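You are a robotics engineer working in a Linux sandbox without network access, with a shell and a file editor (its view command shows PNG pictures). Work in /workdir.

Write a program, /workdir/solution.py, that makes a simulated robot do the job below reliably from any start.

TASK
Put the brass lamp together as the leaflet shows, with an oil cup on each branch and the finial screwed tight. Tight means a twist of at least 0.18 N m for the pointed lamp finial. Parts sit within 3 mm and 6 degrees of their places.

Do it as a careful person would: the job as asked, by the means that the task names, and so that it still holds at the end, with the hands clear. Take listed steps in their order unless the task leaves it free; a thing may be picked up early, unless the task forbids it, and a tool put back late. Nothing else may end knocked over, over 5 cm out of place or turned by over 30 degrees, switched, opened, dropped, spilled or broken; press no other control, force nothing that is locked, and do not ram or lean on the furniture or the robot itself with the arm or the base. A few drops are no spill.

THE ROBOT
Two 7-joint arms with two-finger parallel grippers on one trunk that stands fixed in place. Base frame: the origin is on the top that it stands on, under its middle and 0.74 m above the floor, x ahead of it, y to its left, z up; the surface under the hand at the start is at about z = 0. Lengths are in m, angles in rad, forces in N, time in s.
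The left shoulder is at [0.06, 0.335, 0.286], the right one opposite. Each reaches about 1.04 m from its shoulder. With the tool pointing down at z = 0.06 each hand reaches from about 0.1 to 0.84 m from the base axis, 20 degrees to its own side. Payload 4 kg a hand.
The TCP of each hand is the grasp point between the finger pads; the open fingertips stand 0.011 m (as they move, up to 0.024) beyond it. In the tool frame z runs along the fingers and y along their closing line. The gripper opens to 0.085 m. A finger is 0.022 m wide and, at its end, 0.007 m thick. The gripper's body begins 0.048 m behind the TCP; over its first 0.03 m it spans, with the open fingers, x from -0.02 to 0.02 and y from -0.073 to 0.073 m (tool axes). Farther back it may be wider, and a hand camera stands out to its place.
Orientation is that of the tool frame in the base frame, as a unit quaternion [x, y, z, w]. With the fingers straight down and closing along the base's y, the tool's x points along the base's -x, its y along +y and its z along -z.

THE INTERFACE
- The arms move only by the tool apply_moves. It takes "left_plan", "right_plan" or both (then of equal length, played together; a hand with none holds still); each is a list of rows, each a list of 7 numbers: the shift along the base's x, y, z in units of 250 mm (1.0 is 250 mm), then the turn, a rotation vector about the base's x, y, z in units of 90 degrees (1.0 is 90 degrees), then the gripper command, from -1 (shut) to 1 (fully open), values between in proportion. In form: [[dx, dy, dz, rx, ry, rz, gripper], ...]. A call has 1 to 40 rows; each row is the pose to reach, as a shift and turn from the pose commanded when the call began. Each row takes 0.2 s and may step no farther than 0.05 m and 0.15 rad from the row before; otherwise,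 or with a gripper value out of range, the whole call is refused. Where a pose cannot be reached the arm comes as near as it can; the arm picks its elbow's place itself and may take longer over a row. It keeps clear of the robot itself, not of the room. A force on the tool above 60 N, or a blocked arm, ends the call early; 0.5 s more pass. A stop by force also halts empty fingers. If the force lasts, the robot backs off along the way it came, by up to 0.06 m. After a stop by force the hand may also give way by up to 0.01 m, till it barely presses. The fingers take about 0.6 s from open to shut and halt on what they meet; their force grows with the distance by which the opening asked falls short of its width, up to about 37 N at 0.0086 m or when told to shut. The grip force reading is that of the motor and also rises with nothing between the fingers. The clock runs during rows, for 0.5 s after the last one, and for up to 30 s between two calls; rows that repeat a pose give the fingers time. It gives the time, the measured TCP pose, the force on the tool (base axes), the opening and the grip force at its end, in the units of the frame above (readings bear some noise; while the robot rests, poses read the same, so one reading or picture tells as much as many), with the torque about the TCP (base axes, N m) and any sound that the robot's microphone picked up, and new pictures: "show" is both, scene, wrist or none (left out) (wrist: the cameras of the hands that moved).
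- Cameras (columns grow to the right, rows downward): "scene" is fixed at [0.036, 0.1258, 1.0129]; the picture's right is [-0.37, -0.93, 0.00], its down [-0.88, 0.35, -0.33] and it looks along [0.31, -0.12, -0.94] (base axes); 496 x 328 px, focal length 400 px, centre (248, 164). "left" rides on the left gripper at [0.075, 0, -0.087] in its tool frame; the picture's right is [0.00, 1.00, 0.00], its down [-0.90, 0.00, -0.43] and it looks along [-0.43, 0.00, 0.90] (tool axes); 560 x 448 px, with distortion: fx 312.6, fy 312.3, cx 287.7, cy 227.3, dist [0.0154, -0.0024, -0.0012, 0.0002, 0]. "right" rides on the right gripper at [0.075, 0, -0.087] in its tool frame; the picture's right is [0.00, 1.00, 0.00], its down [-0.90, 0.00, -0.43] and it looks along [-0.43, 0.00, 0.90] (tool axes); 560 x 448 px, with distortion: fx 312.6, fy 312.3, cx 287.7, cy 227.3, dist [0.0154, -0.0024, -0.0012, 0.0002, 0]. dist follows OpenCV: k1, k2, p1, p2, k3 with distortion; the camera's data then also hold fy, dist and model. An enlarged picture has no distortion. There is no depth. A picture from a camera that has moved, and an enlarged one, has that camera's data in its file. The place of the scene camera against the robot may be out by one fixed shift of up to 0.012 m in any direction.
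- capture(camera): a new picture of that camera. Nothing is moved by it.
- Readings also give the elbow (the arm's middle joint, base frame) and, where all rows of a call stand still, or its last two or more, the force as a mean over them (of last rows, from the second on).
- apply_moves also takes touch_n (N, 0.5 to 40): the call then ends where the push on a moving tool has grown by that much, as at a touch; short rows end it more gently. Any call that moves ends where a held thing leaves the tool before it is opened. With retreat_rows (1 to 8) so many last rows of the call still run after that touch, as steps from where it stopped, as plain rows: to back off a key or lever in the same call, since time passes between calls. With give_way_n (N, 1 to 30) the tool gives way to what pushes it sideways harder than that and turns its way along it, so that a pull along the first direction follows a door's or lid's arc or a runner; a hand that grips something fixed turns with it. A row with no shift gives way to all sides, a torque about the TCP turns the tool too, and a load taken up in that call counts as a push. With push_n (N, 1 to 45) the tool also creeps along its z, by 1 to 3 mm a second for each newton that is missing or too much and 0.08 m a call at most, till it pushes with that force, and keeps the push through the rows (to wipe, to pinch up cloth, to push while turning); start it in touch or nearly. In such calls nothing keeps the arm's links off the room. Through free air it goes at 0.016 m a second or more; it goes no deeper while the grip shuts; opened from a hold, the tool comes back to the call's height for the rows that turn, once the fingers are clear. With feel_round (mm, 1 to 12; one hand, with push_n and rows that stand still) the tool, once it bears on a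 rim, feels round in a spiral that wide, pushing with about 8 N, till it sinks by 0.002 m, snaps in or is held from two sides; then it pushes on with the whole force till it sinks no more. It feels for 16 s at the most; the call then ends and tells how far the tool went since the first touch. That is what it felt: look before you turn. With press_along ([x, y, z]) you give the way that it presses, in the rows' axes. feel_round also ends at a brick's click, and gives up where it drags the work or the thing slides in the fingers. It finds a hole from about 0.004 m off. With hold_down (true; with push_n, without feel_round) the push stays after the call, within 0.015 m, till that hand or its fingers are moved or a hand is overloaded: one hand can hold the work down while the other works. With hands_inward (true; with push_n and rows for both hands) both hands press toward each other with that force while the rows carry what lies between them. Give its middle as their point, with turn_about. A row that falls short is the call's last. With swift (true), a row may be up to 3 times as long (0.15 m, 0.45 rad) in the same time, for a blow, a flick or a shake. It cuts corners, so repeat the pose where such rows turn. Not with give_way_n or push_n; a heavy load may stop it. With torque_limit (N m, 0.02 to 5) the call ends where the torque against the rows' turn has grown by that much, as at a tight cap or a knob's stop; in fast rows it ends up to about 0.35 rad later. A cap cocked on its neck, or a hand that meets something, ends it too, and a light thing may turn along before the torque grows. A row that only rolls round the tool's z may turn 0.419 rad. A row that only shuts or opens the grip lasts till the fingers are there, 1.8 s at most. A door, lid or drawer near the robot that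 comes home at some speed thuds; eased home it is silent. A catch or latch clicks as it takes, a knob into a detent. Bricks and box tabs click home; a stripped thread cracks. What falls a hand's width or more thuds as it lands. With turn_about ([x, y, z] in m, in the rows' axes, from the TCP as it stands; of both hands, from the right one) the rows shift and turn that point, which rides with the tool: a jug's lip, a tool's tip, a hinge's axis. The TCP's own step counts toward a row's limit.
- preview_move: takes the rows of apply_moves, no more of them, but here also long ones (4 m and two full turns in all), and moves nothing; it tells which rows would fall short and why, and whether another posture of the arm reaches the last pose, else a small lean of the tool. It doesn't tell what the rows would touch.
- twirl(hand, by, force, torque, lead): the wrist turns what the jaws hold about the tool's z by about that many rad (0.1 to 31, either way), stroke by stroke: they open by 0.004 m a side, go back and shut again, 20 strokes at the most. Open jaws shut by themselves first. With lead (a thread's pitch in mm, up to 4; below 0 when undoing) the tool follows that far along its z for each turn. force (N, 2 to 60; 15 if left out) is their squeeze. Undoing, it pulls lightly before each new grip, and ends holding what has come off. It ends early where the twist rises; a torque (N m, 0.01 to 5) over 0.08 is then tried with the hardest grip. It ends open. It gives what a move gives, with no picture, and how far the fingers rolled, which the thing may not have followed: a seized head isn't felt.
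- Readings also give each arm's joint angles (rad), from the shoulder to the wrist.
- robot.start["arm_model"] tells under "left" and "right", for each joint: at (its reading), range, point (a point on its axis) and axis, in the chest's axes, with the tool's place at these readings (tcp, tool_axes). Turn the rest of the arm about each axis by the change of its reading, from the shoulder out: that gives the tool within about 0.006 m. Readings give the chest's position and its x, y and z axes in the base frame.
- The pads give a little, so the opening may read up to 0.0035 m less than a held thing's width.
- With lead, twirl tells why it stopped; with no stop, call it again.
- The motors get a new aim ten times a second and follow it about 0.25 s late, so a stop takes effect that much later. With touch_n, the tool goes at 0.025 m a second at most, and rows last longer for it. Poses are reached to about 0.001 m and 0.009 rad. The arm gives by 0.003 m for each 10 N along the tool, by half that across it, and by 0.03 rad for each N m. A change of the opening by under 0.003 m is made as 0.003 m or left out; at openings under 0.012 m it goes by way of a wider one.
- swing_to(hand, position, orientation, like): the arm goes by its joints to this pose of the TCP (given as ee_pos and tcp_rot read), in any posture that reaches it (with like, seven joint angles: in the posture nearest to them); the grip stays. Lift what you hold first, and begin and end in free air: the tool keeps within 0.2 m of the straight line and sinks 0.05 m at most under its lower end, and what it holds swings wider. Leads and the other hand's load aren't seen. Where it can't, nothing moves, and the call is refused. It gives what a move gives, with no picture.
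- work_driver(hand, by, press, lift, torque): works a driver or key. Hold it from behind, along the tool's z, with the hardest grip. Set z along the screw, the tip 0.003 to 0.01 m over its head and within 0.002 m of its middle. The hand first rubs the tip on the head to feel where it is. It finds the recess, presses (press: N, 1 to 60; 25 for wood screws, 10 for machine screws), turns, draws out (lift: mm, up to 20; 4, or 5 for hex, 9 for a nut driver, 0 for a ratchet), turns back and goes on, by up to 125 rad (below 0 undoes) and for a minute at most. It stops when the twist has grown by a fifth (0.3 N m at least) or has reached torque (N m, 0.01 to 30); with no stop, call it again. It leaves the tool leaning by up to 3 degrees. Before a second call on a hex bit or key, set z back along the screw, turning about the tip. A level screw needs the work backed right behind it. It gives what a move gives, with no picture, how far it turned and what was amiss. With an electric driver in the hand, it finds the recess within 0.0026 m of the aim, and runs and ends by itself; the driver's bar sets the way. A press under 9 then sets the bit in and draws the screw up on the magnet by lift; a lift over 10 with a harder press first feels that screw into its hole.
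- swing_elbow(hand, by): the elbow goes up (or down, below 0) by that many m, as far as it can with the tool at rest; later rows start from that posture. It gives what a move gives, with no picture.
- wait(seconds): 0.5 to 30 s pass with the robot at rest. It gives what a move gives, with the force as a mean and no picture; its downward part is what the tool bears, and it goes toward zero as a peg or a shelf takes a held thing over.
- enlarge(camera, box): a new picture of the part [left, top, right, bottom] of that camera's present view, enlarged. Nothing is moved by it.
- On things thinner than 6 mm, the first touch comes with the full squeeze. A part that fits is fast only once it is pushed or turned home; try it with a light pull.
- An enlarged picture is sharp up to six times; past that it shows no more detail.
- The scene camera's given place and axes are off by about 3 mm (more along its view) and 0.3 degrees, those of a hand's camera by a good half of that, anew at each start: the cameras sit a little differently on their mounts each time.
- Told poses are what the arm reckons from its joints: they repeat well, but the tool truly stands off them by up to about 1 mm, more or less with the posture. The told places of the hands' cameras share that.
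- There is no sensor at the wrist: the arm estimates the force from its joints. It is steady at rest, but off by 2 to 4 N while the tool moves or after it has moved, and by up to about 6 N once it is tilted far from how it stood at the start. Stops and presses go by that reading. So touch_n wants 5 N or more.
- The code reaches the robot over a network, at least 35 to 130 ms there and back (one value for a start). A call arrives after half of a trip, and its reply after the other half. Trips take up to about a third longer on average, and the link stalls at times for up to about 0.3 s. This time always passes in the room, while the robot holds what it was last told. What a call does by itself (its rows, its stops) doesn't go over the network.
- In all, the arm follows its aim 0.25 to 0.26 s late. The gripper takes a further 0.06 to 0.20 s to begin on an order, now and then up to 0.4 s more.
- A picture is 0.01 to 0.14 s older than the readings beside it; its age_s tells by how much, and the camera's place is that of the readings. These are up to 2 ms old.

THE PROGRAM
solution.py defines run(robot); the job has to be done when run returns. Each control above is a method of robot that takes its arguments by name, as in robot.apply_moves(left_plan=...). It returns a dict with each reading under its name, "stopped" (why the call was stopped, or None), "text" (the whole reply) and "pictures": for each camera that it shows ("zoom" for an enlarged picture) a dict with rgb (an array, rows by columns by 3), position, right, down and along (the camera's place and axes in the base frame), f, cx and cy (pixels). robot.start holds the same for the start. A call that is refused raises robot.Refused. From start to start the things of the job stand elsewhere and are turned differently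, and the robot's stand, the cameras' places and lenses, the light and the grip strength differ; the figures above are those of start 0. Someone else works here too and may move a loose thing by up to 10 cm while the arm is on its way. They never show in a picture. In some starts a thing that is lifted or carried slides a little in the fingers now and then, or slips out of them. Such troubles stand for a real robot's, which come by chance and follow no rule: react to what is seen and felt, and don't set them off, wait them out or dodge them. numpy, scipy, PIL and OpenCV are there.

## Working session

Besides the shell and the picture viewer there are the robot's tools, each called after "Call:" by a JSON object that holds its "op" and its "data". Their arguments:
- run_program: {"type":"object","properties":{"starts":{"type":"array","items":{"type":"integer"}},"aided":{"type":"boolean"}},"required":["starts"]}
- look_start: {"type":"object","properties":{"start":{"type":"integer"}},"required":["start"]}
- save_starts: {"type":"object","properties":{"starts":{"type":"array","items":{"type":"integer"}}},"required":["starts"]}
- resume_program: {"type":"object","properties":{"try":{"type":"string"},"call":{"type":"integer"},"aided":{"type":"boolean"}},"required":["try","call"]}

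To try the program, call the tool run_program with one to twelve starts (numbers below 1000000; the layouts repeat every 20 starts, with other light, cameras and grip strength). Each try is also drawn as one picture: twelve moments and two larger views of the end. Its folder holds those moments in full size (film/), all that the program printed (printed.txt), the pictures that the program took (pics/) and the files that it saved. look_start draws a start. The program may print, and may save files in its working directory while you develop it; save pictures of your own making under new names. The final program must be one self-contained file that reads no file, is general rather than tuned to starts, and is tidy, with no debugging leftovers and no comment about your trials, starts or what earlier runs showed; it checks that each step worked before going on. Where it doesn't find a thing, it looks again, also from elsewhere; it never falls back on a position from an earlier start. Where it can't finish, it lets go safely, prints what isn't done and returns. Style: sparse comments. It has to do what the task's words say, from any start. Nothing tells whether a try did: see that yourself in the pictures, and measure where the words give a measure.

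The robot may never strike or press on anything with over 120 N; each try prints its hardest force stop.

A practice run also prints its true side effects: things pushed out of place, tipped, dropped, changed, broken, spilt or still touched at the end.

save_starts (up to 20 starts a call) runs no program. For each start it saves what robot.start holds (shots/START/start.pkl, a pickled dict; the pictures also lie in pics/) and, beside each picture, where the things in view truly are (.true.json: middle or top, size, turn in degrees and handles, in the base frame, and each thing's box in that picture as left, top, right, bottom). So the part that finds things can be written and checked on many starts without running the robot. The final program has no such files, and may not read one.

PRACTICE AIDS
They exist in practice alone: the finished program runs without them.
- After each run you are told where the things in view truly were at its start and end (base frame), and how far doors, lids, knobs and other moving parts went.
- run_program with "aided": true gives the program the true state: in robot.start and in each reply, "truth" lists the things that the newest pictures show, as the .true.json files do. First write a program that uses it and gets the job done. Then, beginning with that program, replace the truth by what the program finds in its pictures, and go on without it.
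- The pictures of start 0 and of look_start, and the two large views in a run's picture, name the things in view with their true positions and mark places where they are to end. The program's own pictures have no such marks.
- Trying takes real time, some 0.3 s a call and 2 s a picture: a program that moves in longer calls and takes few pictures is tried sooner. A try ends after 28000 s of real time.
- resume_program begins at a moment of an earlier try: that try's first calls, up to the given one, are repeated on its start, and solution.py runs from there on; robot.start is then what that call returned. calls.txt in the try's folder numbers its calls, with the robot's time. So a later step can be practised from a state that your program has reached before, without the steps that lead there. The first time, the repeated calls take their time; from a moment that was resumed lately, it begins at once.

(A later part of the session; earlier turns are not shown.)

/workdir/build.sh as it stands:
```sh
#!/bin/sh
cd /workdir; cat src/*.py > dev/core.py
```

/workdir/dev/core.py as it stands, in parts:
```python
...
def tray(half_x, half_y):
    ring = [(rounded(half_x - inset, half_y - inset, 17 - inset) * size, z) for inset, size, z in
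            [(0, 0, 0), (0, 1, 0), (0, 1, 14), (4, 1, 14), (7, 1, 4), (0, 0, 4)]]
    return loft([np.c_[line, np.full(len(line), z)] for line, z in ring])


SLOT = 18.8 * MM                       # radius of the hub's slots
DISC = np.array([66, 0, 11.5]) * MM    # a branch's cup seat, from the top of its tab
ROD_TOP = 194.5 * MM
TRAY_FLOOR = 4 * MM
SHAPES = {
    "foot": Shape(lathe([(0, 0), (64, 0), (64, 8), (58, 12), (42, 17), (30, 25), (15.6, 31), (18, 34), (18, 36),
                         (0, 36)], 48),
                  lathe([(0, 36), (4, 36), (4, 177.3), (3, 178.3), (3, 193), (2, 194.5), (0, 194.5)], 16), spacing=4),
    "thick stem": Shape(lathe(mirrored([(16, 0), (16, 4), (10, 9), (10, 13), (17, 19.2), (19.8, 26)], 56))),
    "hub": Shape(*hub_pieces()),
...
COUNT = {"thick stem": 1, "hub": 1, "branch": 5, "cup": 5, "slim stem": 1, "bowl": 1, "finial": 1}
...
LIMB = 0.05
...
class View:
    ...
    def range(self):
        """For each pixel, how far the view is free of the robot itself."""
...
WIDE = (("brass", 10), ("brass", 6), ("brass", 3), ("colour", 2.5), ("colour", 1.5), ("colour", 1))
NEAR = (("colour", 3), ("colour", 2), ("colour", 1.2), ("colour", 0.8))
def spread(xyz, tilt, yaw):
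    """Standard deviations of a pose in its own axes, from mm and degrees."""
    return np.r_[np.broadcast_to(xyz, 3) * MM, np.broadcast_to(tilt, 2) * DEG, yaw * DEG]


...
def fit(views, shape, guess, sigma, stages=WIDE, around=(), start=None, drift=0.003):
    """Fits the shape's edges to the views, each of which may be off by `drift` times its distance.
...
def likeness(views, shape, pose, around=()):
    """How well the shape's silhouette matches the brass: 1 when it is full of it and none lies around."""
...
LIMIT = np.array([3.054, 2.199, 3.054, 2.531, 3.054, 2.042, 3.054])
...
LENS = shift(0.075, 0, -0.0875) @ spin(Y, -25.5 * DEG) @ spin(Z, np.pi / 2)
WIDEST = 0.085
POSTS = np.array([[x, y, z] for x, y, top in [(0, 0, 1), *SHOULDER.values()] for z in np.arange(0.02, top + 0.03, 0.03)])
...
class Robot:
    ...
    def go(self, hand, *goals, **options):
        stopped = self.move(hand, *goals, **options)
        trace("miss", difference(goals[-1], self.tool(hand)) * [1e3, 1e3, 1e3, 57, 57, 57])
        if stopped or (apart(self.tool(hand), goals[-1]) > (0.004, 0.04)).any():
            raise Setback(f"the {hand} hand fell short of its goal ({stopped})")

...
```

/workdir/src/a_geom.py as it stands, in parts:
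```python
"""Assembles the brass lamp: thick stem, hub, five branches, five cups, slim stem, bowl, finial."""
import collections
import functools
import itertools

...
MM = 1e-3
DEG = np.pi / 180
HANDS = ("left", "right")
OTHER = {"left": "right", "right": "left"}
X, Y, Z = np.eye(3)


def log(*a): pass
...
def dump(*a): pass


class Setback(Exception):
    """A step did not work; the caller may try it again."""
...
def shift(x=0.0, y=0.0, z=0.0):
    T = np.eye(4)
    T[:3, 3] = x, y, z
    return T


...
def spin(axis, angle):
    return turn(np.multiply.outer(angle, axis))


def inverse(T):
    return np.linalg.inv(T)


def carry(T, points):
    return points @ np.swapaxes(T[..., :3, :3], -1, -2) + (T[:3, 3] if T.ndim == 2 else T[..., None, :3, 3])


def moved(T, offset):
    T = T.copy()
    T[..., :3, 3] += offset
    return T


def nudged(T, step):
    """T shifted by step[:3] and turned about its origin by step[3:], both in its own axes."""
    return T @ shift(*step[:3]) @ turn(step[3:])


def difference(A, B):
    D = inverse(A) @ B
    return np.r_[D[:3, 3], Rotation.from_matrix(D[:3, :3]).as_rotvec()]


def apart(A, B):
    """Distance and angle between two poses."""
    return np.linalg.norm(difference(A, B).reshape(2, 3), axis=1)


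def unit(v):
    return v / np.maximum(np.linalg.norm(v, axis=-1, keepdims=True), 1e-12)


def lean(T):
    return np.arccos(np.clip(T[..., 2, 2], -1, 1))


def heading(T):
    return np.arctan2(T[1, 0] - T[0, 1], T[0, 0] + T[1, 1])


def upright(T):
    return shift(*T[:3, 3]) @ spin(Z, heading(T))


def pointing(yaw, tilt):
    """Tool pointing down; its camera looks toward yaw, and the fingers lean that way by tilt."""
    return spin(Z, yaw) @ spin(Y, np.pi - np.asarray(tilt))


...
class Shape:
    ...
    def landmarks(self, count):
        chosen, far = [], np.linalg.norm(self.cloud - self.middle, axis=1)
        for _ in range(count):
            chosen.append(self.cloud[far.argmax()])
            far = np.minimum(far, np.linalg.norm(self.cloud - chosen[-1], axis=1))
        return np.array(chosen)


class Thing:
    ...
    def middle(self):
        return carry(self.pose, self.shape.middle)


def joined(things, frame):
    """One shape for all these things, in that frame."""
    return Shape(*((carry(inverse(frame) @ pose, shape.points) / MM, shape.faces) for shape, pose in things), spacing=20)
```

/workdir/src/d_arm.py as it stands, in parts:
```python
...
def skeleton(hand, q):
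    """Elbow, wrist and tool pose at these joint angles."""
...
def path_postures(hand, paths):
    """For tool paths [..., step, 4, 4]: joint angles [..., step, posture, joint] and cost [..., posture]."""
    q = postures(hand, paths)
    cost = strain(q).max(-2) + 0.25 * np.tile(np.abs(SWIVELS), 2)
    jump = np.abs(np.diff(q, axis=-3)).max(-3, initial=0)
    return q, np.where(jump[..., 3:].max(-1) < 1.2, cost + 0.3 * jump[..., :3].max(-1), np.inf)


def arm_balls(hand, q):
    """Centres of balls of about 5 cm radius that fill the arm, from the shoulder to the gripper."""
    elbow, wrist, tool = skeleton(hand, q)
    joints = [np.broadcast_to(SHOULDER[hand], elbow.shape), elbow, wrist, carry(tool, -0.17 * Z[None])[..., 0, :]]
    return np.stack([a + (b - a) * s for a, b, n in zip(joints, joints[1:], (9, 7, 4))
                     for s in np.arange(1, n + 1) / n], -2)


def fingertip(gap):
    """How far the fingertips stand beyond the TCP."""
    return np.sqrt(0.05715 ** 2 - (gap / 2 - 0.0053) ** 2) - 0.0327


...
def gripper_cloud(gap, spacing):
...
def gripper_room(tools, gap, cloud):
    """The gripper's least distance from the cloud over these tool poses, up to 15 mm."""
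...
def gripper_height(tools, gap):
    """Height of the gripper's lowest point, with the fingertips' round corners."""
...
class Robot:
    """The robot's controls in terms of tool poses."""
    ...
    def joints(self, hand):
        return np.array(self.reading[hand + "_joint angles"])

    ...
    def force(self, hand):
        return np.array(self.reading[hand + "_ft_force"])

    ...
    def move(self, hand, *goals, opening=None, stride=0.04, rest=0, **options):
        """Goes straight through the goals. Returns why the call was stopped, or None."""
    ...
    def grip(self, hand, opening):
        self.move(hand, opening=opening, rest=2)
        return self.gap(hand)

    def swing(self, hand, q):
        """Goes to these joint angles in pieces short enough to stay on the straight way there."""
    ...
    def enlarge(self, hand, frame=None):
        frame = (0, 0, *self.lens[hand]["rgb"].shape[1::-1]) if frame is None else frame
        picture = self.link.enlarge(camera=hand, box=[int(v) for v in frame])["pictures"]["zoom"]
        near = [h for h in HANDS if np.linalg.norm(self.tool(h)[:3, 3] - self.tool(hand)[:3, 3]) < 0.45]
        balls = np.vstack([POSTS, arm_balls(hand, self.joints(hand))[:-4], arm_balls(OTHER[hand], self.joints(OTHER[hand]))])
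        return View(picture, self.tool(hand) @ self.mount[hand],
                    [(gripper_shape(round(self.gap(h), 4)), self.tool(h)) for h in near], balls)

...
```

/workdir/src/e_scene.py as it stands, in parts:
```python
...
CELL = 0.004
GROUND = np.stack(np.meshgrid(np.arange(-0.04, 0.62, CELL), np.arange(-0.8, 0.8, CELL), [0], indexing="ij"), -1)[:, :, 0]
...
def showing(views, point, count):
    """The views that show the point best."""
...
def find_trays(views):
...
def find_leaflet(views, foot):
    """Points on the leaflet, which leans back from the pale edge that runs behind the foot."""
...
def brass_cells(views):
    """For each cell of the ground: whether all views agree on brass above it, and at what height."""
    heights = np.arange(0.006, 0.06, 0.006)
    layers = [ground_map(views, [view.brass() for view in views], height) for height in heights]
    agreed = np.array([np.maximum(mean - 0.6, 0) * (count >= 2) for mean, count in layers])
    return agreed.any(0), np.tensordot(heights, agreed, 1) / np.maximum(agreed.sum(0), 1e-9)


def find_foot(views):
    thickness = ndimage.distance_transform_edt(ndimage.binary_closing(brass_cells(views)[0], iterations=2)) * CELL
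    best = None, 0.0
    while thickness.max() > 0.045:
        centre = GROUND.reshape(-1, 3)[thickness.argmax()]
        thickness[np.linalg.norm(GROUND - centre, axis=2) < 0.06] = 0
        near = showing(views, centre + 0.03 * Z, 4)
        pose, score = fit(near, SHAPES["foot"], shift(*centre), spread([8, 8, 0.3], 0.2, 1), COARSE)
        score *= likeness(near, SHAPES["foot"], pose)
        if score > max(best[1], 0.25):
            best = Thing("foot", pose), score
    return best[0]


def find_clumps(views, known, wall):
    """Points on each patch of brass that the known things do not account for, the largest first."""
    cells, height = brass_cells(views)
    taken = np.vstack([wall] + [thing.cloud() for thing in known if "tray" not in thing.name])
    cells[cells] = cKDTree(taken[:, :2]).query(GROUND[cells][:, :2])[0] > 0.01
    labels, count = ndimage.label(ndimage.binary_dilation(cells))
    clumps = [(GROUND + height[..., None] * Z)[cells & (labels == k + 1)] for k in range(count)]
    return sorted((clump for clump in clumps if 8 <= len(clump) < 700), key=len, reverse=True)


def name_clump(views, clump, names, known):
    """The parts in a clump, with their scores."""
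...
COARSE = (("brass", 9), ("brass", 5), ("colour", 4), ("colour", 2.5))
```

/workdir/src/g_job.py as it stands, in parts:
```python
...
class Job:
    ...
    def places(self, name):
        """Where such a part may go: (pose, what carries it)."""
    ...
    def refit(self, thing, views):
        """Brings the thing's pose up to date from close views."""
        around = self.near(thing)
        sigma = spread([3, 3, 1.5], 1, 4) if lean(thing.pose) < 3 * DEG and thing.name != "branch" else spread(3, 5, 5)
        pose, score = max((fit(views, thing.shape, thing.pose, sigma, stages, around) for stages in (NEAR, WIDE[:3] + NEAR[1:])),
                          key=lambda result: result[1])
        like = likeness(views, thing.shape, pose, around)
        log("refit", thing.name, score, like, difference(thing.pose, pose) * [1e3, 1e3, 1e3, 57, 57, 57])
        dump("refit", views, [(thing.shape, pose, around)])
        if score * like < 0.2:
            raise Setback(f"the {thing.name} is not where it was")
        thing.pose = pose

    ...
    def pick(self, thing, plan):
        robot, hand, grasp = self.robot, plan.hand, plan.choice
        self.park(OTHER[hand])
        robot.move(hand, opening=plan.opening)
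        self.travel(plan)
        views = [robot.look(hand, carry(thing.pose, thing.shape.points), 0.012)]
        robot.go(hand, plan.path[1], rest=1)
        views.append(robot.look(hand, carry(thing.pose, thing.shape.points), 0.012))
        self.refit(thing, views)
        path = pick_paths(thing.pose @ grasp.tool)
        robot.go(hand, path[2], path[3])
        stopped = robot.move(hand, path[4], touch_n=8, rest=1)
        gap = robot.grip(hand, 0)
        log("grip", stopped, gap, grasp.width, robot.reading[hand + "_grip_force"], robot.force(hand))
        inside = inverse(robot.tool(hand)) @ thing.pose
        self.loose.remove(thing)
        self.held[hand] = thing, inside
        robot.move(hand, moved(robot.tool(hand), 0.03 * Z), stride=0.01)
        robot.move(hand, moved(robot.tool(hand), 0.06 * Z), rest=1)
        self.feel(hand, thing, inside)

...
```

```bash
cd /workdir && cp -r src src_old1 && cat > src/f_plan.py <<'EOF'

# ---------------------------------------------------------------- grasps and ways

Grasp = collections.namedtuple("Grasp", "tool width cost fits")
Plan = collections.namedtuple("Plan", "cost hand path joints opening choice")


def pinches(name, point, closing, width, depths, cost, fits=(), asides=(0,)):
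    """Grasps across `point` from all round the closing line. Those whose lean is within `fits` can fit the part."""
    grasps, own = [], SHAPES[name].cloud
    for sign in (1, -1) if name == "branch" else (1,):
        y = sign * unit(np.array(closing, float))
        z = unit(-Z + y * y[2]) if abs(y[2]) < 0.5 else Y
        base = shift(*np.array(point) * MM)
        base[:3, :3] = np.c_[np.cross(y, z), y, z]
        for angle, depth, aside in itertools.product(range(-180, 180, 10), depths, asides):
            tool = base @ spin(Y, angle * DEG) @ shift(aside * MM, 0, depth * MM - fingertip(width * MM))
            if gripper_room(tool, (width + 3) * MM, own) > 0:
                grasps.append(Grasp(tool, width * MM, cost + 0.1 * (depths[0] - depth),
                                    bool(fits) and fits[0] <= angle * sign <= fits[1]))
    return grasps


@functools.lru_cache(maxsize=None)
def grasps_for(name):
    table = {
        "thick stem": [((0, 0, 54), Y, 32, [10], 0, (-50, 50)), ((0, 0, 28), Y, 39.6, [10], 0.5, (-60, 60))],
        "hub": [((0, 0, 15.5), Y, 58, [7, 5], 0, (-50, 50))],
        "branch": [((6, 0, 7), Y, 9.4, [4.5, 3], 0, (-30, 30)),
                   ((66, 0, 16), X, 6, [7, 5, 3.5], 0.6, (-60, 60), (-6.5, 6.5)),
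                   ((61.5, 0, 3.5), (0.26, 0, 1), 35.5, [8, 5, 3], 1.5), ((0, 0, -7), X, 10, [5, 2], 0.6, (), (-5.5, 5.5))],
        "cup": [((0, 0, 26), Y, 40.8, [10], 0, (-50, 50)), ((0, 0, 1), Y, 22.4, [6], 0.5)],
        "slim stem": [((0, 0, 48), Y, 24, [10], 0, (-50, 50)), ((0, 0, 25), Y, 24.4, [8], 0.2, (-60, 60))],
        "bowl": [((0, 0, 19), Y, 59.2, [8], 0, (-50, 50)), ((0, 0, 16), Y, 18, [6], 0.6, (-10, 10))],
        "finial": [((0, 0, 25), Y, 28.5, [9, 6], 0, (0, 0)), ((0, 0, 5), Y, 21, [7], 0.3)],
    }
    return [grasp for entry in table[name] for grasp in pinches(name, *entry)]


def symmetries(name, step=15):
    return np.eye(4)[None] if name == "branch" else spin(Z, np.arange(0, 360, step) * DEG)


def openings(width):
    return [min(width + spare, WIDEST) for spare in (0.014, 0.007)]


def tilt_cost(tools):
    return 0.4 * (np.pi - lean(tools)) ** 2


def squeeze(room, least=1 * MM, ample=6 * MM):
    """Cost of having so little room."""
    return np.where(room < least, np.inf, 2 * np.maximum((ample - room) / (ample - least), 0) ** 2)


def level(vectors):
    return unit(vectors * [1, 1, 0])


def pick_paths(tools, straight):
    """Two poses to look from, then the way in: along the fingers if `straight`, else from above."""
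    x, y, z = np.moveaxis(tools[..., :3, :3], -1, 0)
    back = -z if straight else unit(Z - y * y[..., 2:])
    side = level(y + 1e-3 * x)
    side = side * np.where(side[..., 1:2] * tools[..., 1:2, 3] > 0, -1, 1)
    high = np.maximum(-0.09 * z, [-1, -1, 0.08])
    offsets = [high + 0.03 * Z + 0.05 * side, high, *(far * back for far in (0.045, 0.025, 0.012, 0.005, 0))]
    return np.stack([moved(tools, offset) for offset in offsets], -3)


def place_paths(tools, rise):
    """Two poses to look from at that height, then straight down."""
    back, side = -0.05 * level(tools[..., :3, 0]), 0.04 * level(tools[..., :3, 1])
    offsets = [rise * Z + back + side, rise * Z + back - side, *(rise * share * Z for share in (1, 0.7, 0.4, 0.15, 0))]
    return np.stack([moved(tools, offset) for offset in offsets], -3)


def takers(name, tool, width, step):
    """(cost, index, grasp) for the fitting grasps that leave room for another gripper, which holds the part at `tool`."""
    giver = np.vstack([carry(tool, gripper_cloud(round(gap, 3), 0.007)) for gap in (width, width + 0.01)])
    giver = giver[np.linalg.norm(giver, axis=1) < 0.2]
    found = []
    for (index, grasp), turned in itertools.product(enumerate(grasps_for(name)), symmetries(name, step)):
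        taker = turned @ grasp.tool
        if grasp.fits and taker[:3, 2] @ tool[:3, 2] < 0.7:
            ways = [taker, taker @ shift(z=-0.02), moved(taker, 0.02 * tool[:3, 2])]
            cost = grasp.cost + squeeze(gripper_room(ways, openings(grasp.width)[0], giver), 3 * MM, 12 * MM)
            if np.isfinite(cost):
                found.append((float(cost), index, grasp._replace(tool=taker)))
    return found


@functools.lru_cache(maxsize=None)
def takers_after(name, index):
    return takers(name, *grasps_for(name)[index][:2], 45)


class Space:
    """What one arm has to keep clear of: a cloud, the ground and balls of the robot itself."""

    def __init__(self, hand, cloud, ground=0.0, balls=POSTS):
        self.hand, self.cloud, self.ground, self.balls = hand, cloud, ground, balls
        self.tree, self.robot = cKDTree(cloud), cKDTree(balls)

    def beside(self, q, gripper):
        """This space with the other arm in it, at joint angles q and with these points on its gripper."""
        return Space(self.hand, np.r_[self.cloud, gripper], self.ground, np.r_[self.balls, arm_balls(OTHER[self.hand], q)])

    def arm_room(self, q):
        balls = arm_balls(self.hand, q)[..., 3:, :]
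        room = np.minimum(self.tree.query(balls, distance_upper_bound=0.1)[0], balls[..., 2] - self.ground)
        return np.minimum(room, self.robot.query(balls, distance_upper_bound=0.2)[0] - LIMB).min(-1) - LIMB

    def hand_room(self, tools, points):
        points = carry(tools, points)
        room = np.minimum(self.tree.query(points, distance_upper_bound=0.05)[0], points[..., 2] - self.ground)
        return np.minimum(room, self.robot.query(points, distance_upper_bound=0.1)[0] - LIMB).min(-1)

    def choose(self, paths, costs, widths, near=None, limit=np.inf, own=None):
        """The cheapest of the tool paths [option, step] that the arm can follow, or None.

        `widths` lists the openings that each option allows; `own(option)` gives points on the part itself.
        """
        best = None
        if not len(paths):
            return None
        q, table = path_postures(self.hand, paths[:, sorted({*range(min(3, paths.shape[1])), paths.shape[1] - 1})])
        table = table + np.reshape(costs, (-1, 1))
        if near is not None:
            table = table + 0.1 * np.abs(q[:, 0] - near).max(-1)
        for i in np.argsort(table.min(1)):
            if not table[i].min() < limit:
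                break
            cloud = self.cloud[self.tree.query_ball_point(paths[i, -1, :3, 3], 0.25)]
            for more, opening in enumerate(widths[i]):
                extra = 0.3 * more + squeeze(gripper_room(paths[i, ::-1], opening, cloud))
                if (table[i].min() + extra >= limit or gripper_height(paths[i], opening).min() < self.ground
                        or own and gripper_room(paths[i, 3:], opening, own(i)) < 0):
                    continue
                posts = carry(paths[i], gripper_cloud(round(opening, 3), 0.02))
                extra = extra + squeeze(self.robot.query(posts, distance_upper_bound=0.1)[0].min() - LIMB, 0.004, 0.02)
                usable = np.nonzero(table[i] + extra < limit)[0]
                if len(usable):
                    total = table[i, usable] + extra + squeeze(self.arm_room(q[i][:, usable]).min(0), 0.015, 0.05)
                    if total.min() < limit:
                        limit = total.min()
                        best = Plan(limit, self.hand, paths[i], q[i, :, usable[total.argmin()]], opening, i)
                if extra < 0.3:
                    break
        return best

    def route(self, start, goal, points):
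        """Joint angles by which the arm gets to the goal with `points` (tool frame) clear all the way."""
        def room(q):
            return np.minimum(self.arm_room(q), self.hand_room(skeleton(self.hand, q)[2], points))

        ends = np.minimum(room(np.array([start, goal])) - 0.004, 0.035)

        def needed(q):
            return np.minimum(0.035, (ends + 0.08 * np.abs(q[:, None] - [start, goal]).max(2)).min(1))

        def clear(a, b):
            q = np.linspace(a, b, int(np.abs(b - a).max() / 0.05) + 2)
            return all((room(q[k::4]) >= needed(q[k::4])).all() for k in range(min(4, len(q))))

        if clear(start, goal):
            return [goal]
        for width in (0.25, 0.5, 0.9):
            vias = np.clip(start + DICE.uniform(0.1, 0.9, (80, 1)) * (goal - start) + DICE.normal(0, width, (80, 7)),
                           0.1 - LIMIT, LIMIT - 0.1)
            vias = vias[(vias[:, 3] > 0.3) & (room(vias) > 0.04)]
            vias = vias[np.argsort(np.abs(vias - start).max(1) + np.abs(vias - goal).max(1))]
            first, last = [], []
            for via in vias:
                leaves, arrives = clear(start, via), clear(via, goal)
                if leaves and arrives:
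                    return [via, goal]
                first, last = first + [via] * leaves, last + [via] * arrives
            for a, b in itertools.product(first[:5], last[:5]):
                if clear(a, b):
                    return [a, b, goal]
        raise Setback(f"the {self.hand} arm finds no free way")

EOF
cat > src/g_bench.py <<'EOF'

# ---------------------------------------------------------------- the bench: what is where, and getting about

ORDER = ["thick stem", "hub", *["branch"] * 5, *["cup"] * 5, "slim stem", "bowl", "finial"]
SEAT = {"thick stem": 36, "hub": 92, "slim stem": 112, "bowl": 162, "finial": 182}   # mm above the foot's sole
SIDE = {"left": 1, "right": -1}
SPOTS = {"left": [(0.42, 0.27), (0.42, 0.08), (0.26, 0.08), (0.28, 0.27), (0.26, 0.46), (0.42, 0.46)],
         "right": [(0.42, -0.31), (0.42, -0.1), (0.26, -0.1), (0.28, -0.31), (0.26, -0.52), (0.42, -0.52)]}
HEADROOM = 0.27   # nothing on the table stands higher


class Bench:
    def __init__(self, link):
        self.robot = Robot(link)
        self.trays, self.lamp, self.loose, self.wall = [], [], [], None
        self.held = {}        # hand: (thing, its pose in the tool frame)
        self.parked = set()
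        self.stale = True     # whether things may lie elsewhere than known
        self.surveys = 0

    def missing(self):
        return list((collections.Counter(ORDER) - collections.Counter(thing.name for thing in self.lamp)).elements())

    def fitted(self, name):
        return [thing for thing in self.lamp if thing.name == name]

    def seats(self, name):
        """Where parts of that kind go: (what carries it, its pose on that)."""
        if name == "branch":
            return [(hub, spin(Z, k * 72 * DEG) @ shift(SLOT, 0, 20 * MM)) for hub in self.fitted("hub") for k in range(5)]
        if name == "cup":
            return [(branch, shift(*DISC)) for branch in self.fitted("branch")]
        return [(self.lamp[0], shift(z=SEAT[name] * MM))]

    def free_seats(self, name):
        return [(carrier, offset) for carrier, offset in self.seats(name)
                if all(apart(thing.pose, carrier.pose @ offset)[0] > 0.01 for thing in self.fitted(name))]

    def near(self, thing):
        return [other for other in self.trays + self.lamp + self.loose if other is not thing
                and np.linalg.norm(other.middle() - thing.middle()) < other.shape.radius + thing.shape.radius + 0.05]

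    def floor(self, point):
        inside = [(np.abs(carry(inverse(tray.pose), point)) < tray.shape.points.max(0))[:2].all() for tray in self.trays]
        return TRAY_FLOOR * any(inside)

    def load(self, hand):
        """What the hand holds, at its present pose."""
        thing, inside = self.held[hand]
        thing.pose = self.robot.tool(hand) @ inside
        return thing

    def bulk(self, hand, spacing=0.025, without=None):
        """Points on the gripper and on what it holds, in the tool frame."""
        points = gripper_cloud(round(self.robot.gap(hand), 3), spacing)
        if hand in self.held and self.load(hand) is not without:
            points = np.r_[points, carry(self.held[hand][1], self.load(hand).shape.landmarks(40))]
        return points

    def space(self, hand, without=None, alone=False):
        if self.wall is None:
            space = Space(hand, np.zeros((1, 3)), HEADROOM)
        else:
            clouds = [self.wall] + [tray.cloud()[tray.cloud()[:, 2] > 0.005] for tray in self.trays]
            space = Space(hand, np.vstack(clouds + [thing.cloud() for thing in self.lamp + self.loose if thing is not without]))
        other = OTHER[hand]
        return space if alone else space.beside(self.robot.joints(other),
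                                                carry(self.robot.tool(other), self.bulk(other, 0.007, without)))

    def travel(self, plan):
        """Brings the hand to the start of a planned path, in the posture planned."""
        robot, hand = self.robot, plan.hand
        self.parked.discard(hand)
        for q in self.space(hand).route(robot.joints(hand), plan.joints[0], self.bulk(hand)):
            robot.swing(hand, q)
        robot.go(hand, plan.path[0], rest=1)

    def reach(self, hand, tools, costs=0):
        """Brings the hand to one of these poses in free air."""
        space = self.space(hand)
        costs = costs + squeeze(space.hand_room(tools, self.bulk(hand)), 0.01, 0.04)
        plan = space.choose(tools[:, None], costs, [[self.robot.gap(hand)]] * len(tools), self.robot.joints(hand))
        if plan is None:
            raise Setback(f"the {hand} hand cannot get there")
        self.travel(plan)

    def park(self, hand):
        if hand not in self.parked:
            self.reach(hand, moved(pointing(np.arange(0, 360, 20) * DEG, 0), [0.4, 0.62 * SIDE[hand], 0.38]))
            self.parked.add(hand)

    def overlook(self, hand, x, y):
        """Brings the camera high over this spot, looking down and back toward the robot."""
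        yaws, tilts = np.array(list(itertools.product([180, 160, 200, 135, 225], [-5, -15, 5]))).T
        tools = pointing(yaws * DEG, tilts * DEG)
        self.park(OTHER[hand])
        self.reach(hand, moved(tools, [x, y, 0.44] - carry(tools, LENS[None, :3, 3])[:, 0]),
                   np.abs(yaws - 180) / 40 + np.abs(tilts + 5) / 15)

    def look(self, hand, points, margin=0.008, at=None):
        """An enlarged picture of the points. What the hands hold counts as in the way, unless it is looked `at`."""
        view = self.robot.look(hand, points, margin)
        view.hiding += [tuple(self.load(h)) for h in self.held if self.load(h) is not at]
        return view

    def calibrate(self):
        for hand in HANDS:
            self.robot.go(hand, moved(self.robot.tool(hand), (0.36 - self.robot.tool(hand)[2, 3]) * Z), opening=WIDEST)
        for hand in HANDS:
            for attempt in itertools.count():
                try:
                    self.robot.calibrate(hand)
                    break
                except Setback:
                    if attempt == 3:
                        raise
                    self.overlook(hand, *SPOTS[hand][attempt + 1])

    def survey(self):
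        """Finds the trays, the leaflet, the lamp and the parts that are loose; each time from other places."""
        robot, stops = self.robot, []
        offset = 0.04 * np.array([np.sin(2.4 * self.surveys), np.sin(1.3 * self.surveys)])
        self.surveys += 1
        for hand in HANDS:
            robot.grip(hand, WIDEST)
            for spot in SPOTS[hand] + offset:
                with contextlib.suppress(Setback):
                    self.overlook(hand, *spot)
                    stops.append((hand, spot, robot.enlarge(hand)))
        views = [view for _, _, view in stops]
        self.lamp = find_lamp(views, self.lamp or [Thing("foot", np.eye(4))])
        self.trays = find_trays(views)
        self.wall = find_leaflet(views, self.lamp[0].pose[:3, 3]) if self.wall is None else self.wall
        clumps = find_clumps(views, self.lamp, self.wall)
        zooms = [[] for _ in clumps]
        for hand, spot, view in stops[::-1]:
            wanted = [k for k, clump in enumerate(clumps) if view in showing(views, clump.mean(0), 3)]
            with contextlib.suppress(Setback):
                if wanted:
                    self.overlook(hand, *spot)
                for k in wanted:
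                    zooms[k].append(robot.look(hand, np.r_[clumps[k] * [1, 1, 0], clumps[k] + 0.02 * Z], 0.02))
        dump("survey", views, clumps, zooms)
        lacking, found = collections.Counter(self.missing()), []
        for clump, near in zip(clumps, zooms):
            found += name_clump(near, clump, list(lacking), self.trays + self.lamp + [thing for thing, _ in found])
        found.sort(key=lambda pair: -pair[1])
        self.loose = [stood(thing) for name in lacking for thing in [t for t, _ in found if t.name == name][:lacking[name]]]
        self.stale = False

    def follow_lamp(self, views):
        """Brings the lamp's pose up to date from these views."""
        foot = self.lamp[0].pose
        pose, score = fit(views, joined(self.lamp, foot), upright(foot), spread([3, 3, 1], 0.15, 3),
                          [("colour", reach) for reach in (6, 4, 2.5, 1.5, 1)])
        log("lamp", score, difference(foot, pose) * [1e3, 1e3, 1e3, 57, 57, 57])
        dump("lamp", views, [(joined(self.lamp, foot), pose)])
        if score < 0.4:
            self.stale = True
            raise Setback("the lamp is not where it was")
        for thing in self.lamp:
            thing.pose = pose @ inverse(foot) @ thing.pose

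EOF
cat > src/h_job.py <<'EOF'

# ---------------------------------------------------------------- the job

DETOUR = {"stand": 1.5, "relay": 2.5}   # what it costs to change the grip on a part
SLIDES = [np.r_[x, 0, z, 0, angle, 0] * [MM, MM, MM, DEG, DEG, DEG]
          for x, z in [(0, 0), (6, 0), (-6, 0), (0, 6), (0, -5), (0, 12)] for angle in (0, 14, -14, 30, -30)]


class Job(Bench):
    setbacks = 0

    def whim(self, count):
        """Random costs, so that a plan that has failed is not simply repeated."""
        return DICE.uniform(0, 0.5 * self.setbacks, count)

    @contextlib.contextmanager
    def retreating(self, hand, *poses):
        """After a setback the hand leaves by these poses; it opens first unless it holds a part."""
        try:
            yield
        except Setback:
            if hand not in self.held:
                self.robot.grip(hand, max(self.robot.opening[hand], self.robot.gap(hand) + 0.007))
            self.robot.move(hand, *poses, stride=0.02)
            raise

    # ------------------------------------------------------------ planning

    def plan_placing(self, space, name, tool, width, near=None):
        """How to bring the part to a seat with the tool at that pose on it; the choice is (carrier, pose on it)."""
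        options = [(carrier, offset @ turned) for carrier, offset in self.free_seats(name) for turned in symmetries(name)]
        poses = np.array([upright(carrier.pose @ offset) for carrier, offset in options])
        rise = ROD_TOP + 0.03 - poses[0, 2, 3] - SHAPES[name].points[:, 2].min()
        plan = space.choose(place_paths(poses @ tool, rise), tilt_cost(poses @ tool) + self.whim(len(poses)),
                            [openings(width)] * len(poses), near, 8, lambda i: carry(poses[i], SHAPES[name].cloud))
        return plan and plan._replace(choice=options[plan.choice])

    def placing_costs(self, hand, name):
        space = self.space(hand, alone=True)
        plans = [grasp.fits and self.plan_placing(space, name, grasp.tool, grasp.width) for grasp in grasps_for(name)]
        return np.array([plan.cost if plan else np.inf for plan in plans])

    def plan_picking(self, hand, thing, cost_of, limit):
        """The best way to take the thing, given a cost for each grasp's index; the choice is (grasp, straight)."""
        options, floor = [], self.floor(thing.middle())
        for index, grasp in enumerate(grasps_for(thing.name)):
            turned = symmetries(thing.name) @ grasp.tool
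            tools = thing.pose @ turned
            height = np.minimum(*(gripper_height(tools, grasp.width + spare) for spare in (0, 0.014))) - floor
            costs = grasp.cost + 0.3 * squeeze(height, 0.7 * MM, 3 * MM) + tilt_cost(tools) + self.whim(1)
            usable = (tools[:, 2, 2] < -0.45) & (costs < limit)
            if usable.any():
                costs = costs + cost_of(index)
                options += [(cost, grasp._replace(tool=tool)) for cost, tool in zip(costs[usable], turned[usable]) if cost < limit]
        best, space, own = None, self.space(hand, thing, True), thing.cloud()
        for straight in (False, True) if options else ():
            costs, grasps = zip(*options)
            plan = space.choose(pick_paths(thing.pose @ np.array([grasp.tool for grasp in grasps]), straight),
                                np.add(costs, 0.1 * straight), [openings(grasp.width) for grasp in grasps],
                                self.robot.joints(hand), best.cost if best else limit, lambda i: own)
            best = plan._replace(choice=(grasps[plan.choice], straight)) if plan else best
        return best

    def plan_fetching(self, name):
        """The best way to take such a part so that it can be fitted, if need be after a change of grip."""
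        placing = {hand: self.placing_costs(hand, name) for hand in HANDS}
        costs = {
            "direct": lambda hand, k: placing[hand][k],
            "stand": lambda hand, k: 1.5 * tilt_cost(grasps_for(name)[k].tool) if can_stand(name, grasps_for(name)[k].tool) else np.inf,
            "relay": lambda hand, k: min((cost + placing[OTHER[hand]][j] for cost, j, _ in takers_after(name, k)), default=np.inf)}
        best, limit = None, 20
        for way, hand, thing in itertools.product(costs, HANDS, self.loose):
            if thing.name != name or way == "stand" and lean(thing.pose) < 20 * DEG:
                continue
            toll = DETOUR.get(way, 0) + 6 * covered(thing, self.loose)
            plan = toll < limit and self.plan_picking(hand, thing, functools.partial(costs[way], hand), limit - toll)
            if plan:
                best, limit = (thing, plan), plan.cost + toll
                log("option", way, hand, limit)
        if best is None:
            self.stale = True
            raise Setback(f"no {name} can be taken")
        return best

    def plan_meeting(self, giver):
        """Where the other hand can take the part over: the plans of both; the taker's choice is its grasp."""
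        robot, taker, (thing, inside) = self.robot, OTHER[giver], self.held[giver]
        placing = self.placing_costs(taker, thing.name)
        options = sorted(((cost + placing[index], grasp) for cost, index, grasp in
                          takers(thing.name, inverse(inside), robot.gap(giver), 15)), key=lambda pair: pair[0])
        angles = np.array(list(itertools.product(range(0, 360, 30), (20, 45, 70, 90), range(0, 360, 30)))) * DEG
        attitudes = pointing(angles[:, 0], angles[:, 1]) @ spin(Z, angles[:, 2])
        spots = np.array(list(itertools.product((0.22, 0.33), np.arange(-0.3, 0.31, 0.1), (0.14, 0.21, 0.32))))
        rating = 4 * spots[:, 2] + 10 * np.maximum(0.2 - np.linalg.norm((spots - self.lamp[0].middle())[:, :2], axis=1), 0)
        poses = np.concatenate([moved(attitudes, spot - carry(attitudes, carry(inside, thing.shape.middle)[None])[:, 0])
                                for spot in spots])
        spaces = {hand: self.space(hand, alone=True) for hand in HANDS}
        rating = np.repeat(rating, len(attitudes)) + path_postures(giver, poses[:, None])[1].min(1) + self.whim(len(poses))
        best, limit = None, 12
        for cost, grasp in options[:12:2]:
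            tools = poses @ inside @ grasp.tool
            ratings = cost + rating + np.where(tools[:, 2, 2] < 0.1, path_postures(taker, tools[:, None])[1].min(1), np.inf)
            for i in np.argsort(ratings)[:150]:
                if ratings[i] + 0.5 > limit:
                    break
                if spaces[giver].hand_room(poses[i], self.bulk(giver)) < 0.035:
                    continue
                give = spaces[giver].choose(np.array([[poses[i], poses[i] @ shift(z=-0.07)]]), 0, [[robot.gap(giver) + 0.01]])
                take = give and spaces[taker].beside(give.joints[0], carry(poses[i], self.bulk(giver, 0.007, thing))).choose(
                    pick_paths(tools[i:i + 1], True), 0, [openings(grasp.width)])
                if take and ratings[i] + 0.3 * (give.cost + take.cost) < limit:
                    best, limit = (give, take._replace(choice=grasp)), ratings[i] + 0.3 * (give.cost + take.cost)
        return best

    def plan_resting(self, hand, standing):
        """How to put the held part on a free spot, upright or else as it hangs; the choice is its pose there."""
        (thing, inside), space = self.held[hand], self.space(hand)
        yaws = spin(Z, np.arange(0, 360, 20) * DEG)
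        attitudes = yaws if standing else yaws @ pointing(0, 0) @ inside
        points = carry(attitudes, thing.shape.points)
        bases = np.c_[(points.min(1) + points.max(1))[:, :2] / 2, points[..., 2].min(1)]
        spots = GROUND[::8, ::8].reshape(-1, 3)
        spots = spots[(np.abs(spots[:, 0] - 0.3) < 0.14) & (np.abs(spots[:, 1]) < 0.42)]
        room = cKDTree(self.space(hand, alone=True).cloud[:, :2]).query(spots[:, :2])[0] - np.ptp(points[0, :, :2], axis=0).max() / 2
        floors = np.array([self.floor(spot) for spot in spots])
        costs = squeeze(room, 0.012, 0.06) + 2 * (floors == 0) + np.abs(spots[:, 1] - self.lamp[0].pose[1, 3])
        best = np.argsort(costs)[:25]
        poses = np.concatenate([moved(attitudes, spots[k] + floors[k] * Z - bases) for k in best])
        plan = space.choose(pick_paths(poses @ inverse(inside), False)[:, 1:], np.repeat(costs[best], len(yaws)) + self.whim(len(poses)),
                            [openings(self.robot.gap(hand))] * len(poses), self.robot.joints(hand))
        return plan and plan._replace(choice=poses[plan.choice])

    # ------------------------------------------------------------ taking and holding

    def refit(self, thing, views):
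        """Brings a free part's pose up to date from close views."""
        around, before = self.near(thing), thing.pose
        sigma = spread([3, 3, 1.5], 1, 4) if lean(before) < 3 * DEG and thing.name != "branch" else spread(3, 5, 5)
        pose, score = max((fit(views, thing.shape, before, sigma, stages, around) for stages in (NEAR, WIDE[:3] + NEAR[1:])),
                          key=lambda result: result[1])
        like = likeness(views, thing.shape, pose, around)
        log("refit", thing.name, score, like, difference(before, pose) * [1e3, 1e3, 1e3, 57, 57, 57])
        dump("refit", views, [(thing.shape, pose, around)])
        if score < 0.5 or score * like < 0.2:
            self.stale = True
            raise Setback(f"the {thing.name} is not where it was")
        thing.pose = pose
        if np.linalg.norm(carry(before, thing.shape.middle) - thing.middle()) > 0.007 or apart(before, pose)[1] > 12 * DEG:
            raise Setback(f"the {thing.name} has moved")

    def check_hold(self, hand):
        if hand in self.held and self.robot.gap(hand) < 0.003:
            thing, _ = self.held.pop(hand)
            self.stale = True
            raise Setback(f"the {thing.name} has slipped out of the {hand} hand")

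    def feel(self, hand):
        """Finds how the part sits in the hand; returns how far that has changed, as distance and angle."""
        self.check_hold(hand)
        thing, tool, before = self.load(hand), self.robot.tool(hand), self.held[hand][1]
        view = self.look(hand, thing.cloud(), at=thing)
        pose, score = fit([view], thing.shape, thing.pose, spread(1.5, 4, 4), NEAR, drift=0)
        if score < 0.68:
            view = self.look(hand, thing.cloud(), 0.025, at=thing)
            trials = [fit([view], thing.shape, start, spread(4, 8, 8), [("colour", r) for r in (6, 4, 2.5)], drift=0)
                      for start in [pose] + [nudged(tool, slide) @ before for slide in SLIDES]]
            pose, score = max((fit([view], thing.shape, start, spread(2, 4, 4), NEAR, drift=0)
                               for start in [pose] + [p for p, _ in sorted(trials, key=lambda t: -t[1])[:5]]),
                              key=lambda result: result[1])
        log("feel", thing.name, self.robot.gap(hand), score, difference(thing.pose, pose) * [1e3, 1e3, 1e3, 57, 57, 57])
        dump("feel", [view], [(thing.shape, pose)])
        if score < 0.45:
            self.stale = True
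            raise Setback(f"it is unclear what the {hand} hand holds")
        self.held[hand] = thing, inverse(tool) @ pose
        return apart(before, self.held[hand][1])

    def close_in(self, thing, plan, grasp, straight):
        """Looks at the part from the plan's first poses, goes in and shuts the fingers on it."""
        robot, hand = self.robot, plan.hand
        robot.grip(hand, plan.opening)
        self.travel(plan)
        views = [self.look(hand, thing.cloud(), 0.012, thing)]
        robot.go(hand, plan.path[1], rest=1)
        self.refit(thing, views + [self.look(hand, thing.cloud(), 0.012, thing)])
        path = pick_paths(thing.pose @ grasp.tool, straight)
        with self.retreating(hand, path[2], path[1]):
            robot.hit(hand, path[2])
            for _ in range(2):
                if not robot.move(hand, path[-1], touch_n=7, rest=1):
                    break
            log("in", difference(path[-1], robot.tool(hand)) * [1e3, 1e3, 1e3, 57, 57, 57], robot.force(hand))
            if apart(robot.tool(hand), path[-1])[0] > 0.003:
                self.stale = self.setbacks > 0
                raise Setback(f"the fingers met something on their way to the {thing.name}")
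            gap = robot.grip(hand, 0)
            log("grip", gap, grasp.width, robot.reading[hand + "_grip_force"], robot.force(hand))
            if not -0.004 < gap - grasp.width < 0.004 or gap < 0.003:
                robot.grip(hand, plan.opening)
                self.stale = True
                raise Setback(f"the fingers missed the {thing.name}")
        self.held[hand] = thing, inverse(robot.tool(hand)) @ thing.pose

    def fetch(self, name):
        robot = self.robot
        thing, plan = self.plan_fetching(name)
        hand = plan.hand
        log("pick", name, hand, plan.cost, plan.opening, plan.choice[0][1:], plan.choice[1], (np.pi - lean(plan.path[-1])) / DEG, thing.middle(), lean(thing.pose) / DEG, plan.joints[0])
        self.park(OTHER[hand])
        self.close_in(thing, plan, *plan.choice)
        self.loose.remove(thing)
        threaded = np.linalg.norm((thing.middle() - self.lamp[0].middle())[:2]) < 0.02
        top = moved(robot.aim[hand], (ROD_TOP + 0.02 - thing.pose[2, 3] if threaded else 0.08) * Z)
        with self.retreating(hand, top):
            robot.go(hand, moved(robot.aim[hand], 0.025 * Z), stride=0.008)
            robot.go(hand, top, stride=0.02, rest=1)
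        self.feel(hand)

    def relay(self, give, take):
        """Passes the part from one hand to the other."""
        robot, giver, taker = self.robot, give.hand, take.hand
        log("relay", giver, give.cost, take.cost, give.path[0][:3, 3], give.path[0][:3, 2], take.path[-1][:3, 2], give.joints[0], take.joints[0])
        self.park(taker)
        self.travel(give)
        if (self.feel(giver) > (0.003, 5 * DEG)).any():
            raise Setback("the part has slid in the fingers")
        thing = self.load(giver)
        thing = Thing(thing.name, thing.pose)
        self.close_in(self.load(giver), take, take.choice, True)
        del self.held[giver]
        robot.grip(giver, robot.gap(giver) + 0.01)
        robot.move(giver, robot.aim[giver] @ shift(z=-0.07), stride=0.015)
        self.park(giver)
        self.feel(taker)

    def set_down(self, hand, standing):
        robot, thing = self.robot, self.load(hand)
        self.park(OTHER[hand])
        plan = standing and self.plan_resting(hand, True)
        standing, plan = bool(plan), plan or self.plan_resting(hand, False)
        if plan is None:
            raise Setback(f"there is no place to put the {thing.name} down")
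        log("rest", thing.name, standing, plan.cost, plan.choice[:3, 3])
        self.travel(plan)
        if standing:
            self.feel(hand)
        final = plan.choice @ inverse(self.held[hand][1])
        with self.retreating(hand, plan.path[0]):
            robot.go(hand, moved(final, 0.04 * Z))
            robot.move(hand, moved(final, -0.0005 * Z if standing else -0.01 * Z), touch_n=7, rest=1)
            self.check_hold(hand)
        log("rested", difference(final, robot.tool(hand)) * [1e3, 1e3, 1e3, 57, 57, 57], robot.force(hand))
        self.loose.append(self.load(hand))
        self.stale |= not standing
        self.let_go(hand, plan.opening, plan.path[0])

    def let_go(self, hand, opening, away):
        self.robot.grip(hand, opening)
        self.held.pop(hand, None)
        self.robot.move(hand, moved(self.robot.aim[hand], 0.025 * Z), stride=0.008)
        self.robot.move(hand, moved(self.robot.aim[hand], (away[2, 3] - self.robot.aim[hand][2, 3]) * Z), rest=1)

    # ------------------------------------------------------------ fitting

    def locate(self, thing, views, drift=0.003):
        """The pose of a part of the lamp, and the share of its outline that the views bear out."""
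        sigma = spread(1.5, 0.1, 1) if thing.name == "foot" else spread(1.5, 1.5, 3)
        pose, score = fit(views, thing.shape, thing.pose, sigma, NEAR, self.near(thing), drift=drift)
        log("locate", thing.name, score, difference(thing.pose, pose) * [1e3, 1e3, 1e3, 57, 57, 57])
        dump("locate", views, [(thing.shape, pose, self.near(thing))])
        return pose, score

    def misfit(self, thing):
        """Distance and angle between a part and the nearest seat for it."""
        seats = [carrier.pose @ offset for carrier, offset in self.seats(thing.name)]
        step = min((difference(seat, thing.pose) for seat in seats), key=lambda step: np.linalg.norm(step[:3]))
        seat = min(seats, key=lambda seat: apart(seat, thing.pose)[0])
        angle = apart(seat, thing.pose)[1] if thing.name == "branch" else lean(inverse(seat) @ thing.pose)
        return np.array([np.linalg.norm(step[:3]), angle])

    def place(self, plan):
        robot, hand, (carrier, offset) = self.robot, plan.hand, plan.choice
        thing, planned = self.held[hand]
        log("place", thing.name, hand, plan.cost, plan.opening, (np.pi - lean(plan.path[-1])) / DEG, plan.joints[0])
        self.travel(plan)
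        rise = plan.path[2][2, 3] - plan.path[-1][2, 3]
        entry = {"branch": 0.0196, "cup": 0.0095}.get(thing.name) or ROD_TOP - SEAT[thing.name] * MM
        mouth = carrier.cloud()[np.linalg.norm(carrier.cloud() - (carrier.pose @ offset)[:3, 3] - entry * Z, axis=1) < 0.055]
        whole, close = [], []
        for pose in plan.path[:2]:
            robot.go(hand, pose, rest=1)
            whole.append(self.look(hand, np.vstack([part.cloud() for part in self.lamp])))
            close.append(self.look(hand, mouth))
        self.follow_lamp(whole)
        if carrier.name != "foot":
            carrier.pose = self.locate(carrier, close)[0]
        seat = upright(carrier.pose @ offset)

        def over(height):
            return moved(seat, height * Z) @ inverse(self.held[hand][1])

        robot.go(hand, over(rise), rest=1)
        with self.retreating(hand, robot.aim[hand]):
            for attempt in range(4):
                self.feel(hand)
                if (apart(planned, self.held[hand][1]) > (0.004, 6 * DEG)).any():
                    raise Setback(f"the {thing.name} has slid in the fingers")
                robot.go(hand, over(entry + 0.008), rest=1)
                self.feel(hand)
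                seat = upright(self.locate(carrier, close + [self.look(hand, mouth)], np.array([0.004, 0.004, 0]))[0] @ offset)
                seat = moved(seat, level(DICE.normal(size=3)) * 0.6 * MM * max(attempt - 1, 0))
                robot.hit(hand, over(entry + 0.003))
                for _ in range(3):
                    stopped = robot.move(hand, over(0.7 * MM), touch_n=8 + 2 * attempt, rest=1)
                    self.check_hold(hand)
                    left = self.load(hand).pose[2, 3] - seat[2, 3]
                    log("down", left * 1e3, robot.force(hand))
                    if not stopped or left < 0.002 or thing.name == "finial":
                        break
                self.feel(hand)
                left = self.load(hand).pose[2, 3] - seat[2, 3]
                log("held at", difference(seat, thing.pose) * [1e3, 1e3, 1e3, 57, 57, 57])
                if thing.name == "finial":
                    return
                if left < 0.003:
                    break
                robot.go(hand, moved(robot.aim[hand], (entry + 0.008 - left) * Z), stride=0.01, rest=1)
            else:
                raise Setback(f"the {thing.name} does not go on")
        self.lamp.append(thing)
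        self.let_go(hand, plan.opening, plan.path[2])
        self.verify(hand, thing)

    def verify(self, hand, thing):
        """Looks from the hand's present height whether the part sits in its place; if not, it counts as loose."""
        robot, whole, close = self.robot, [], []
        tool = robot.aim[hand]
        for side in (0.035, -0.035):
            robot.go(hand, moved(tool, side * level(tool[:3, 1])), rest=1)
            whole.append(self.look(hand, np.vstack([part.cloud() for part in self.lamp])))
            close.append(self.look(hand, thing.cloud()))
        self.follow_lamp(whole)
        thing.pose, score = self.locate(thing, close)
        log("placed", thing.name, score, self.misfit(thing) * [1e3, 57])
        if score < 0.45 or (self.misfit(thing) > (0.003, 5.5 * DEG)).any():
            self.lamp.remove(thing)
            self.loose.append(thing)
            self.stale = score < 0.45
            raise Setback(f"the {thing.name} does not sit in its place")

    def deliver(self, hand):
        """Fits the held part, or else changes the grip on it."""
        robot, (thing, inside) = self.robot, self.held[hand]
        self.park(OTHER[hand])
        tool = inverse(inside)
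        centred = np.pi - lean(tool) < 4 * DEG and np.linalg.norm(tool[:2, 3]) < 0.0025
        plan = (centred or thing.name != "finial") and self.plan_placing(self.space(hand), thing.name, tool, robot.gap(hand), robot.joints(hand))
        if plan:
            self.place(plan)
        elif can_stand(thing.name, tool):
            self.set_down(hand, True)
        else:
            plans = self.plan_meeting(hand)
            self.relay(*plans) if plans else self.set_down(hand, False)

    def advance(self):
        """Takes the next action toward the next step."""
        name, hand = self.missing()[0], next(iter(self.held), None)
        self.check_hold(hand)
        if hand and (self.stale or self.load(hand).name != name):
            self.set_down(hand, False)
        elif hand:
            self.deliver(hand)
        elif self.stale or not any(thing.name == name for thing in self.loose):
            self.survey()
        else:
            self.fetch(name)


def can_stand(name, tool):
    return name != "branch" and np.pi - lean(tool) < 62 * DEG and abs(tool[2, 1]) < 0.2


def covered(thing, others):
    """Whether another thing lies on this one."""
    own = thing.cloud()
    tree = cKDTree(own[:, :2])
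    for cloud in (other.cloud() for other in others if other is not thing):
        far, index = tree.query(cloud[:, :2], distance_upper_bound=1.5 * MM)
        if np.isfinite(far).sum() > 5 and (cloud[np.isfinite(far), 2] - own[index[np.isfinite(far)], 2]).mean() > 0.004:
            return True
    return False
EOF
rm src/g_job.py
python3 - <<'EOF'
p='src/a_geom.py'; s=open(p).read()
s=s.replace("import collections\n","import collections\nimport contextlib\n").replace("X, Y, Z = np.eye(3)\n","X, Y, Z = np.eye(3)\nDICE = np.random.default_rng(0)\n")
open(p,'w').write(s)
p='src/e_scene.py'; s=open(p).read()
a=s.index("def find_foot"); b=s.index("def find_clumps")
s=s[:a]+'''def find_lamp(views, parts):
    """The lamp as built so far, wherever its foot now stands."""
    thickness = ndimage.distance_transform_edt(ndimage.binary_closing(brass_cells(views)[0], iterations=2)) * CELL
    before, centres = parts[0].pose, []
    while thickness.max() > 0.04:
        centres.append(GROUND.reshape(-1, 3)[thickness.argmax()])
        thickness[np.linalg.norm(GROUND - centres[-1], axis=2) < 0.06] = 0
    shape, best = joined(parts, before), (0.25, None)
    for centre in centres + [before[:3, 3]] * (len(parts) > 1):
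        near = showing(views, centre + 0.03 * Z, 4)
        foot = fit(near, SHAPES["foot"], shift(*centre[:2]), spread([8, 8, 0.3], 0.2, 1), COARSE, drift=0.001)[0]
        yaws = spin(Z, heading(before) + np.arange(0, 360 if len(parts) > 3 else 1, 8) * DEG)
        guess = max(shift(*foot[:3, 3]) @ yaws, key=lambda pose: likeness(near, shape, pose))
        pose, score = fit(near, shape, guess, spread([3, 3, 0.3], 0.2, 4), COARSE[1:])
        log("find lamp", centre, score, likeness(near, shape, pose), difference(before, pose) * [1e3, 1e3, 1e3, 57, 57, 57])
        best = max(best, (score * likeness(near, shape, pose), pose), key=lambda pair: pair[0])
    if best[1] is None:
        raise Setback("the lamp's foot is not to be seen")
    return [Thing(part.name, best[1] @ inverse(before) @ part.pose) for part in parts]


def stood(thing):
    """Turns the model of a part that is alike at both ends so that its z does not point down."""
    if thing.name in ("thick stem", "slim stem", "hub") and thing.pose[2, 2] < 0:
        thing.pose = thing.pose @ shift(z=2 * thing.shape.middle[2]) @ spin(X, np.pi)
    return thing


'''+s[b:]
open(p,'w').write(s)
EOF
./build.sh && python3 -c "
import sys; sys.path.insert(0,'dev')
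from dbg import *
import time
for n in COUNT:
    t=time.time(); g=grasps_for(n); print(n,len(g),sum(x.fits for x in g),collections.Counter(round(x.width*1e3,1) for x in g),time.time()-t)
for g in grasps_for('branch'):
    if g.width==0.006 and g.tool[0,1]>0: print(round((np.pi-lean(g.tool))/DEG),g.tool[:3,3]*1e3,g.tool[:3,0],g.cost,g.fits)
" | awk 'NR<8 || NR%3==0'
```

```text
thick stem 63 24 Counter({39.6: 36, 32.0: 27}) 0.11137938499450684
hub 72 22 Counter({58.0: 72}) 0.10860371589660645
branch 446 56 Counter({35.5: 186, 10.0: 112, 9.4: 106, 6.0: 42}) 1.8678865432739258
cup 53 11 Counter({40.8: 36, 22.4: 17}) 0.07568764686584473
slim stem 65 24 Counter({24.4: 36, 24.0: 29}) 0.08496451377868652
bowl 45 14 Counter({59.2: 36, 18.0: 9}) 0.11309170722961426
finial 93 2 Counter({28.5: 72, 21.0: 21}) 0.0938112735748291
90 [66.    19.404 22.5  ] [ 0.  0. -1.] 0.8 False
50 [66.    11.835 34.416] [ 0.     0.643 -0.766] 0.95 True
20 [66.     1.041 37.866] [ 0.     0.94  -0.342] 0.95 True
0 [66.     6.5   36.904] [0. 1. 0.] 0.95 True
30 [66.    -4.823 37.353] [0.    0.866 0.5  ] 0.95 True
60 [ 66.    -14.853  32.081] [0.    0.5   0.866] 0.95 True
90 [ 66.    -19.404  22.5  ] [0. 0. 1.] 0.8 False
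```

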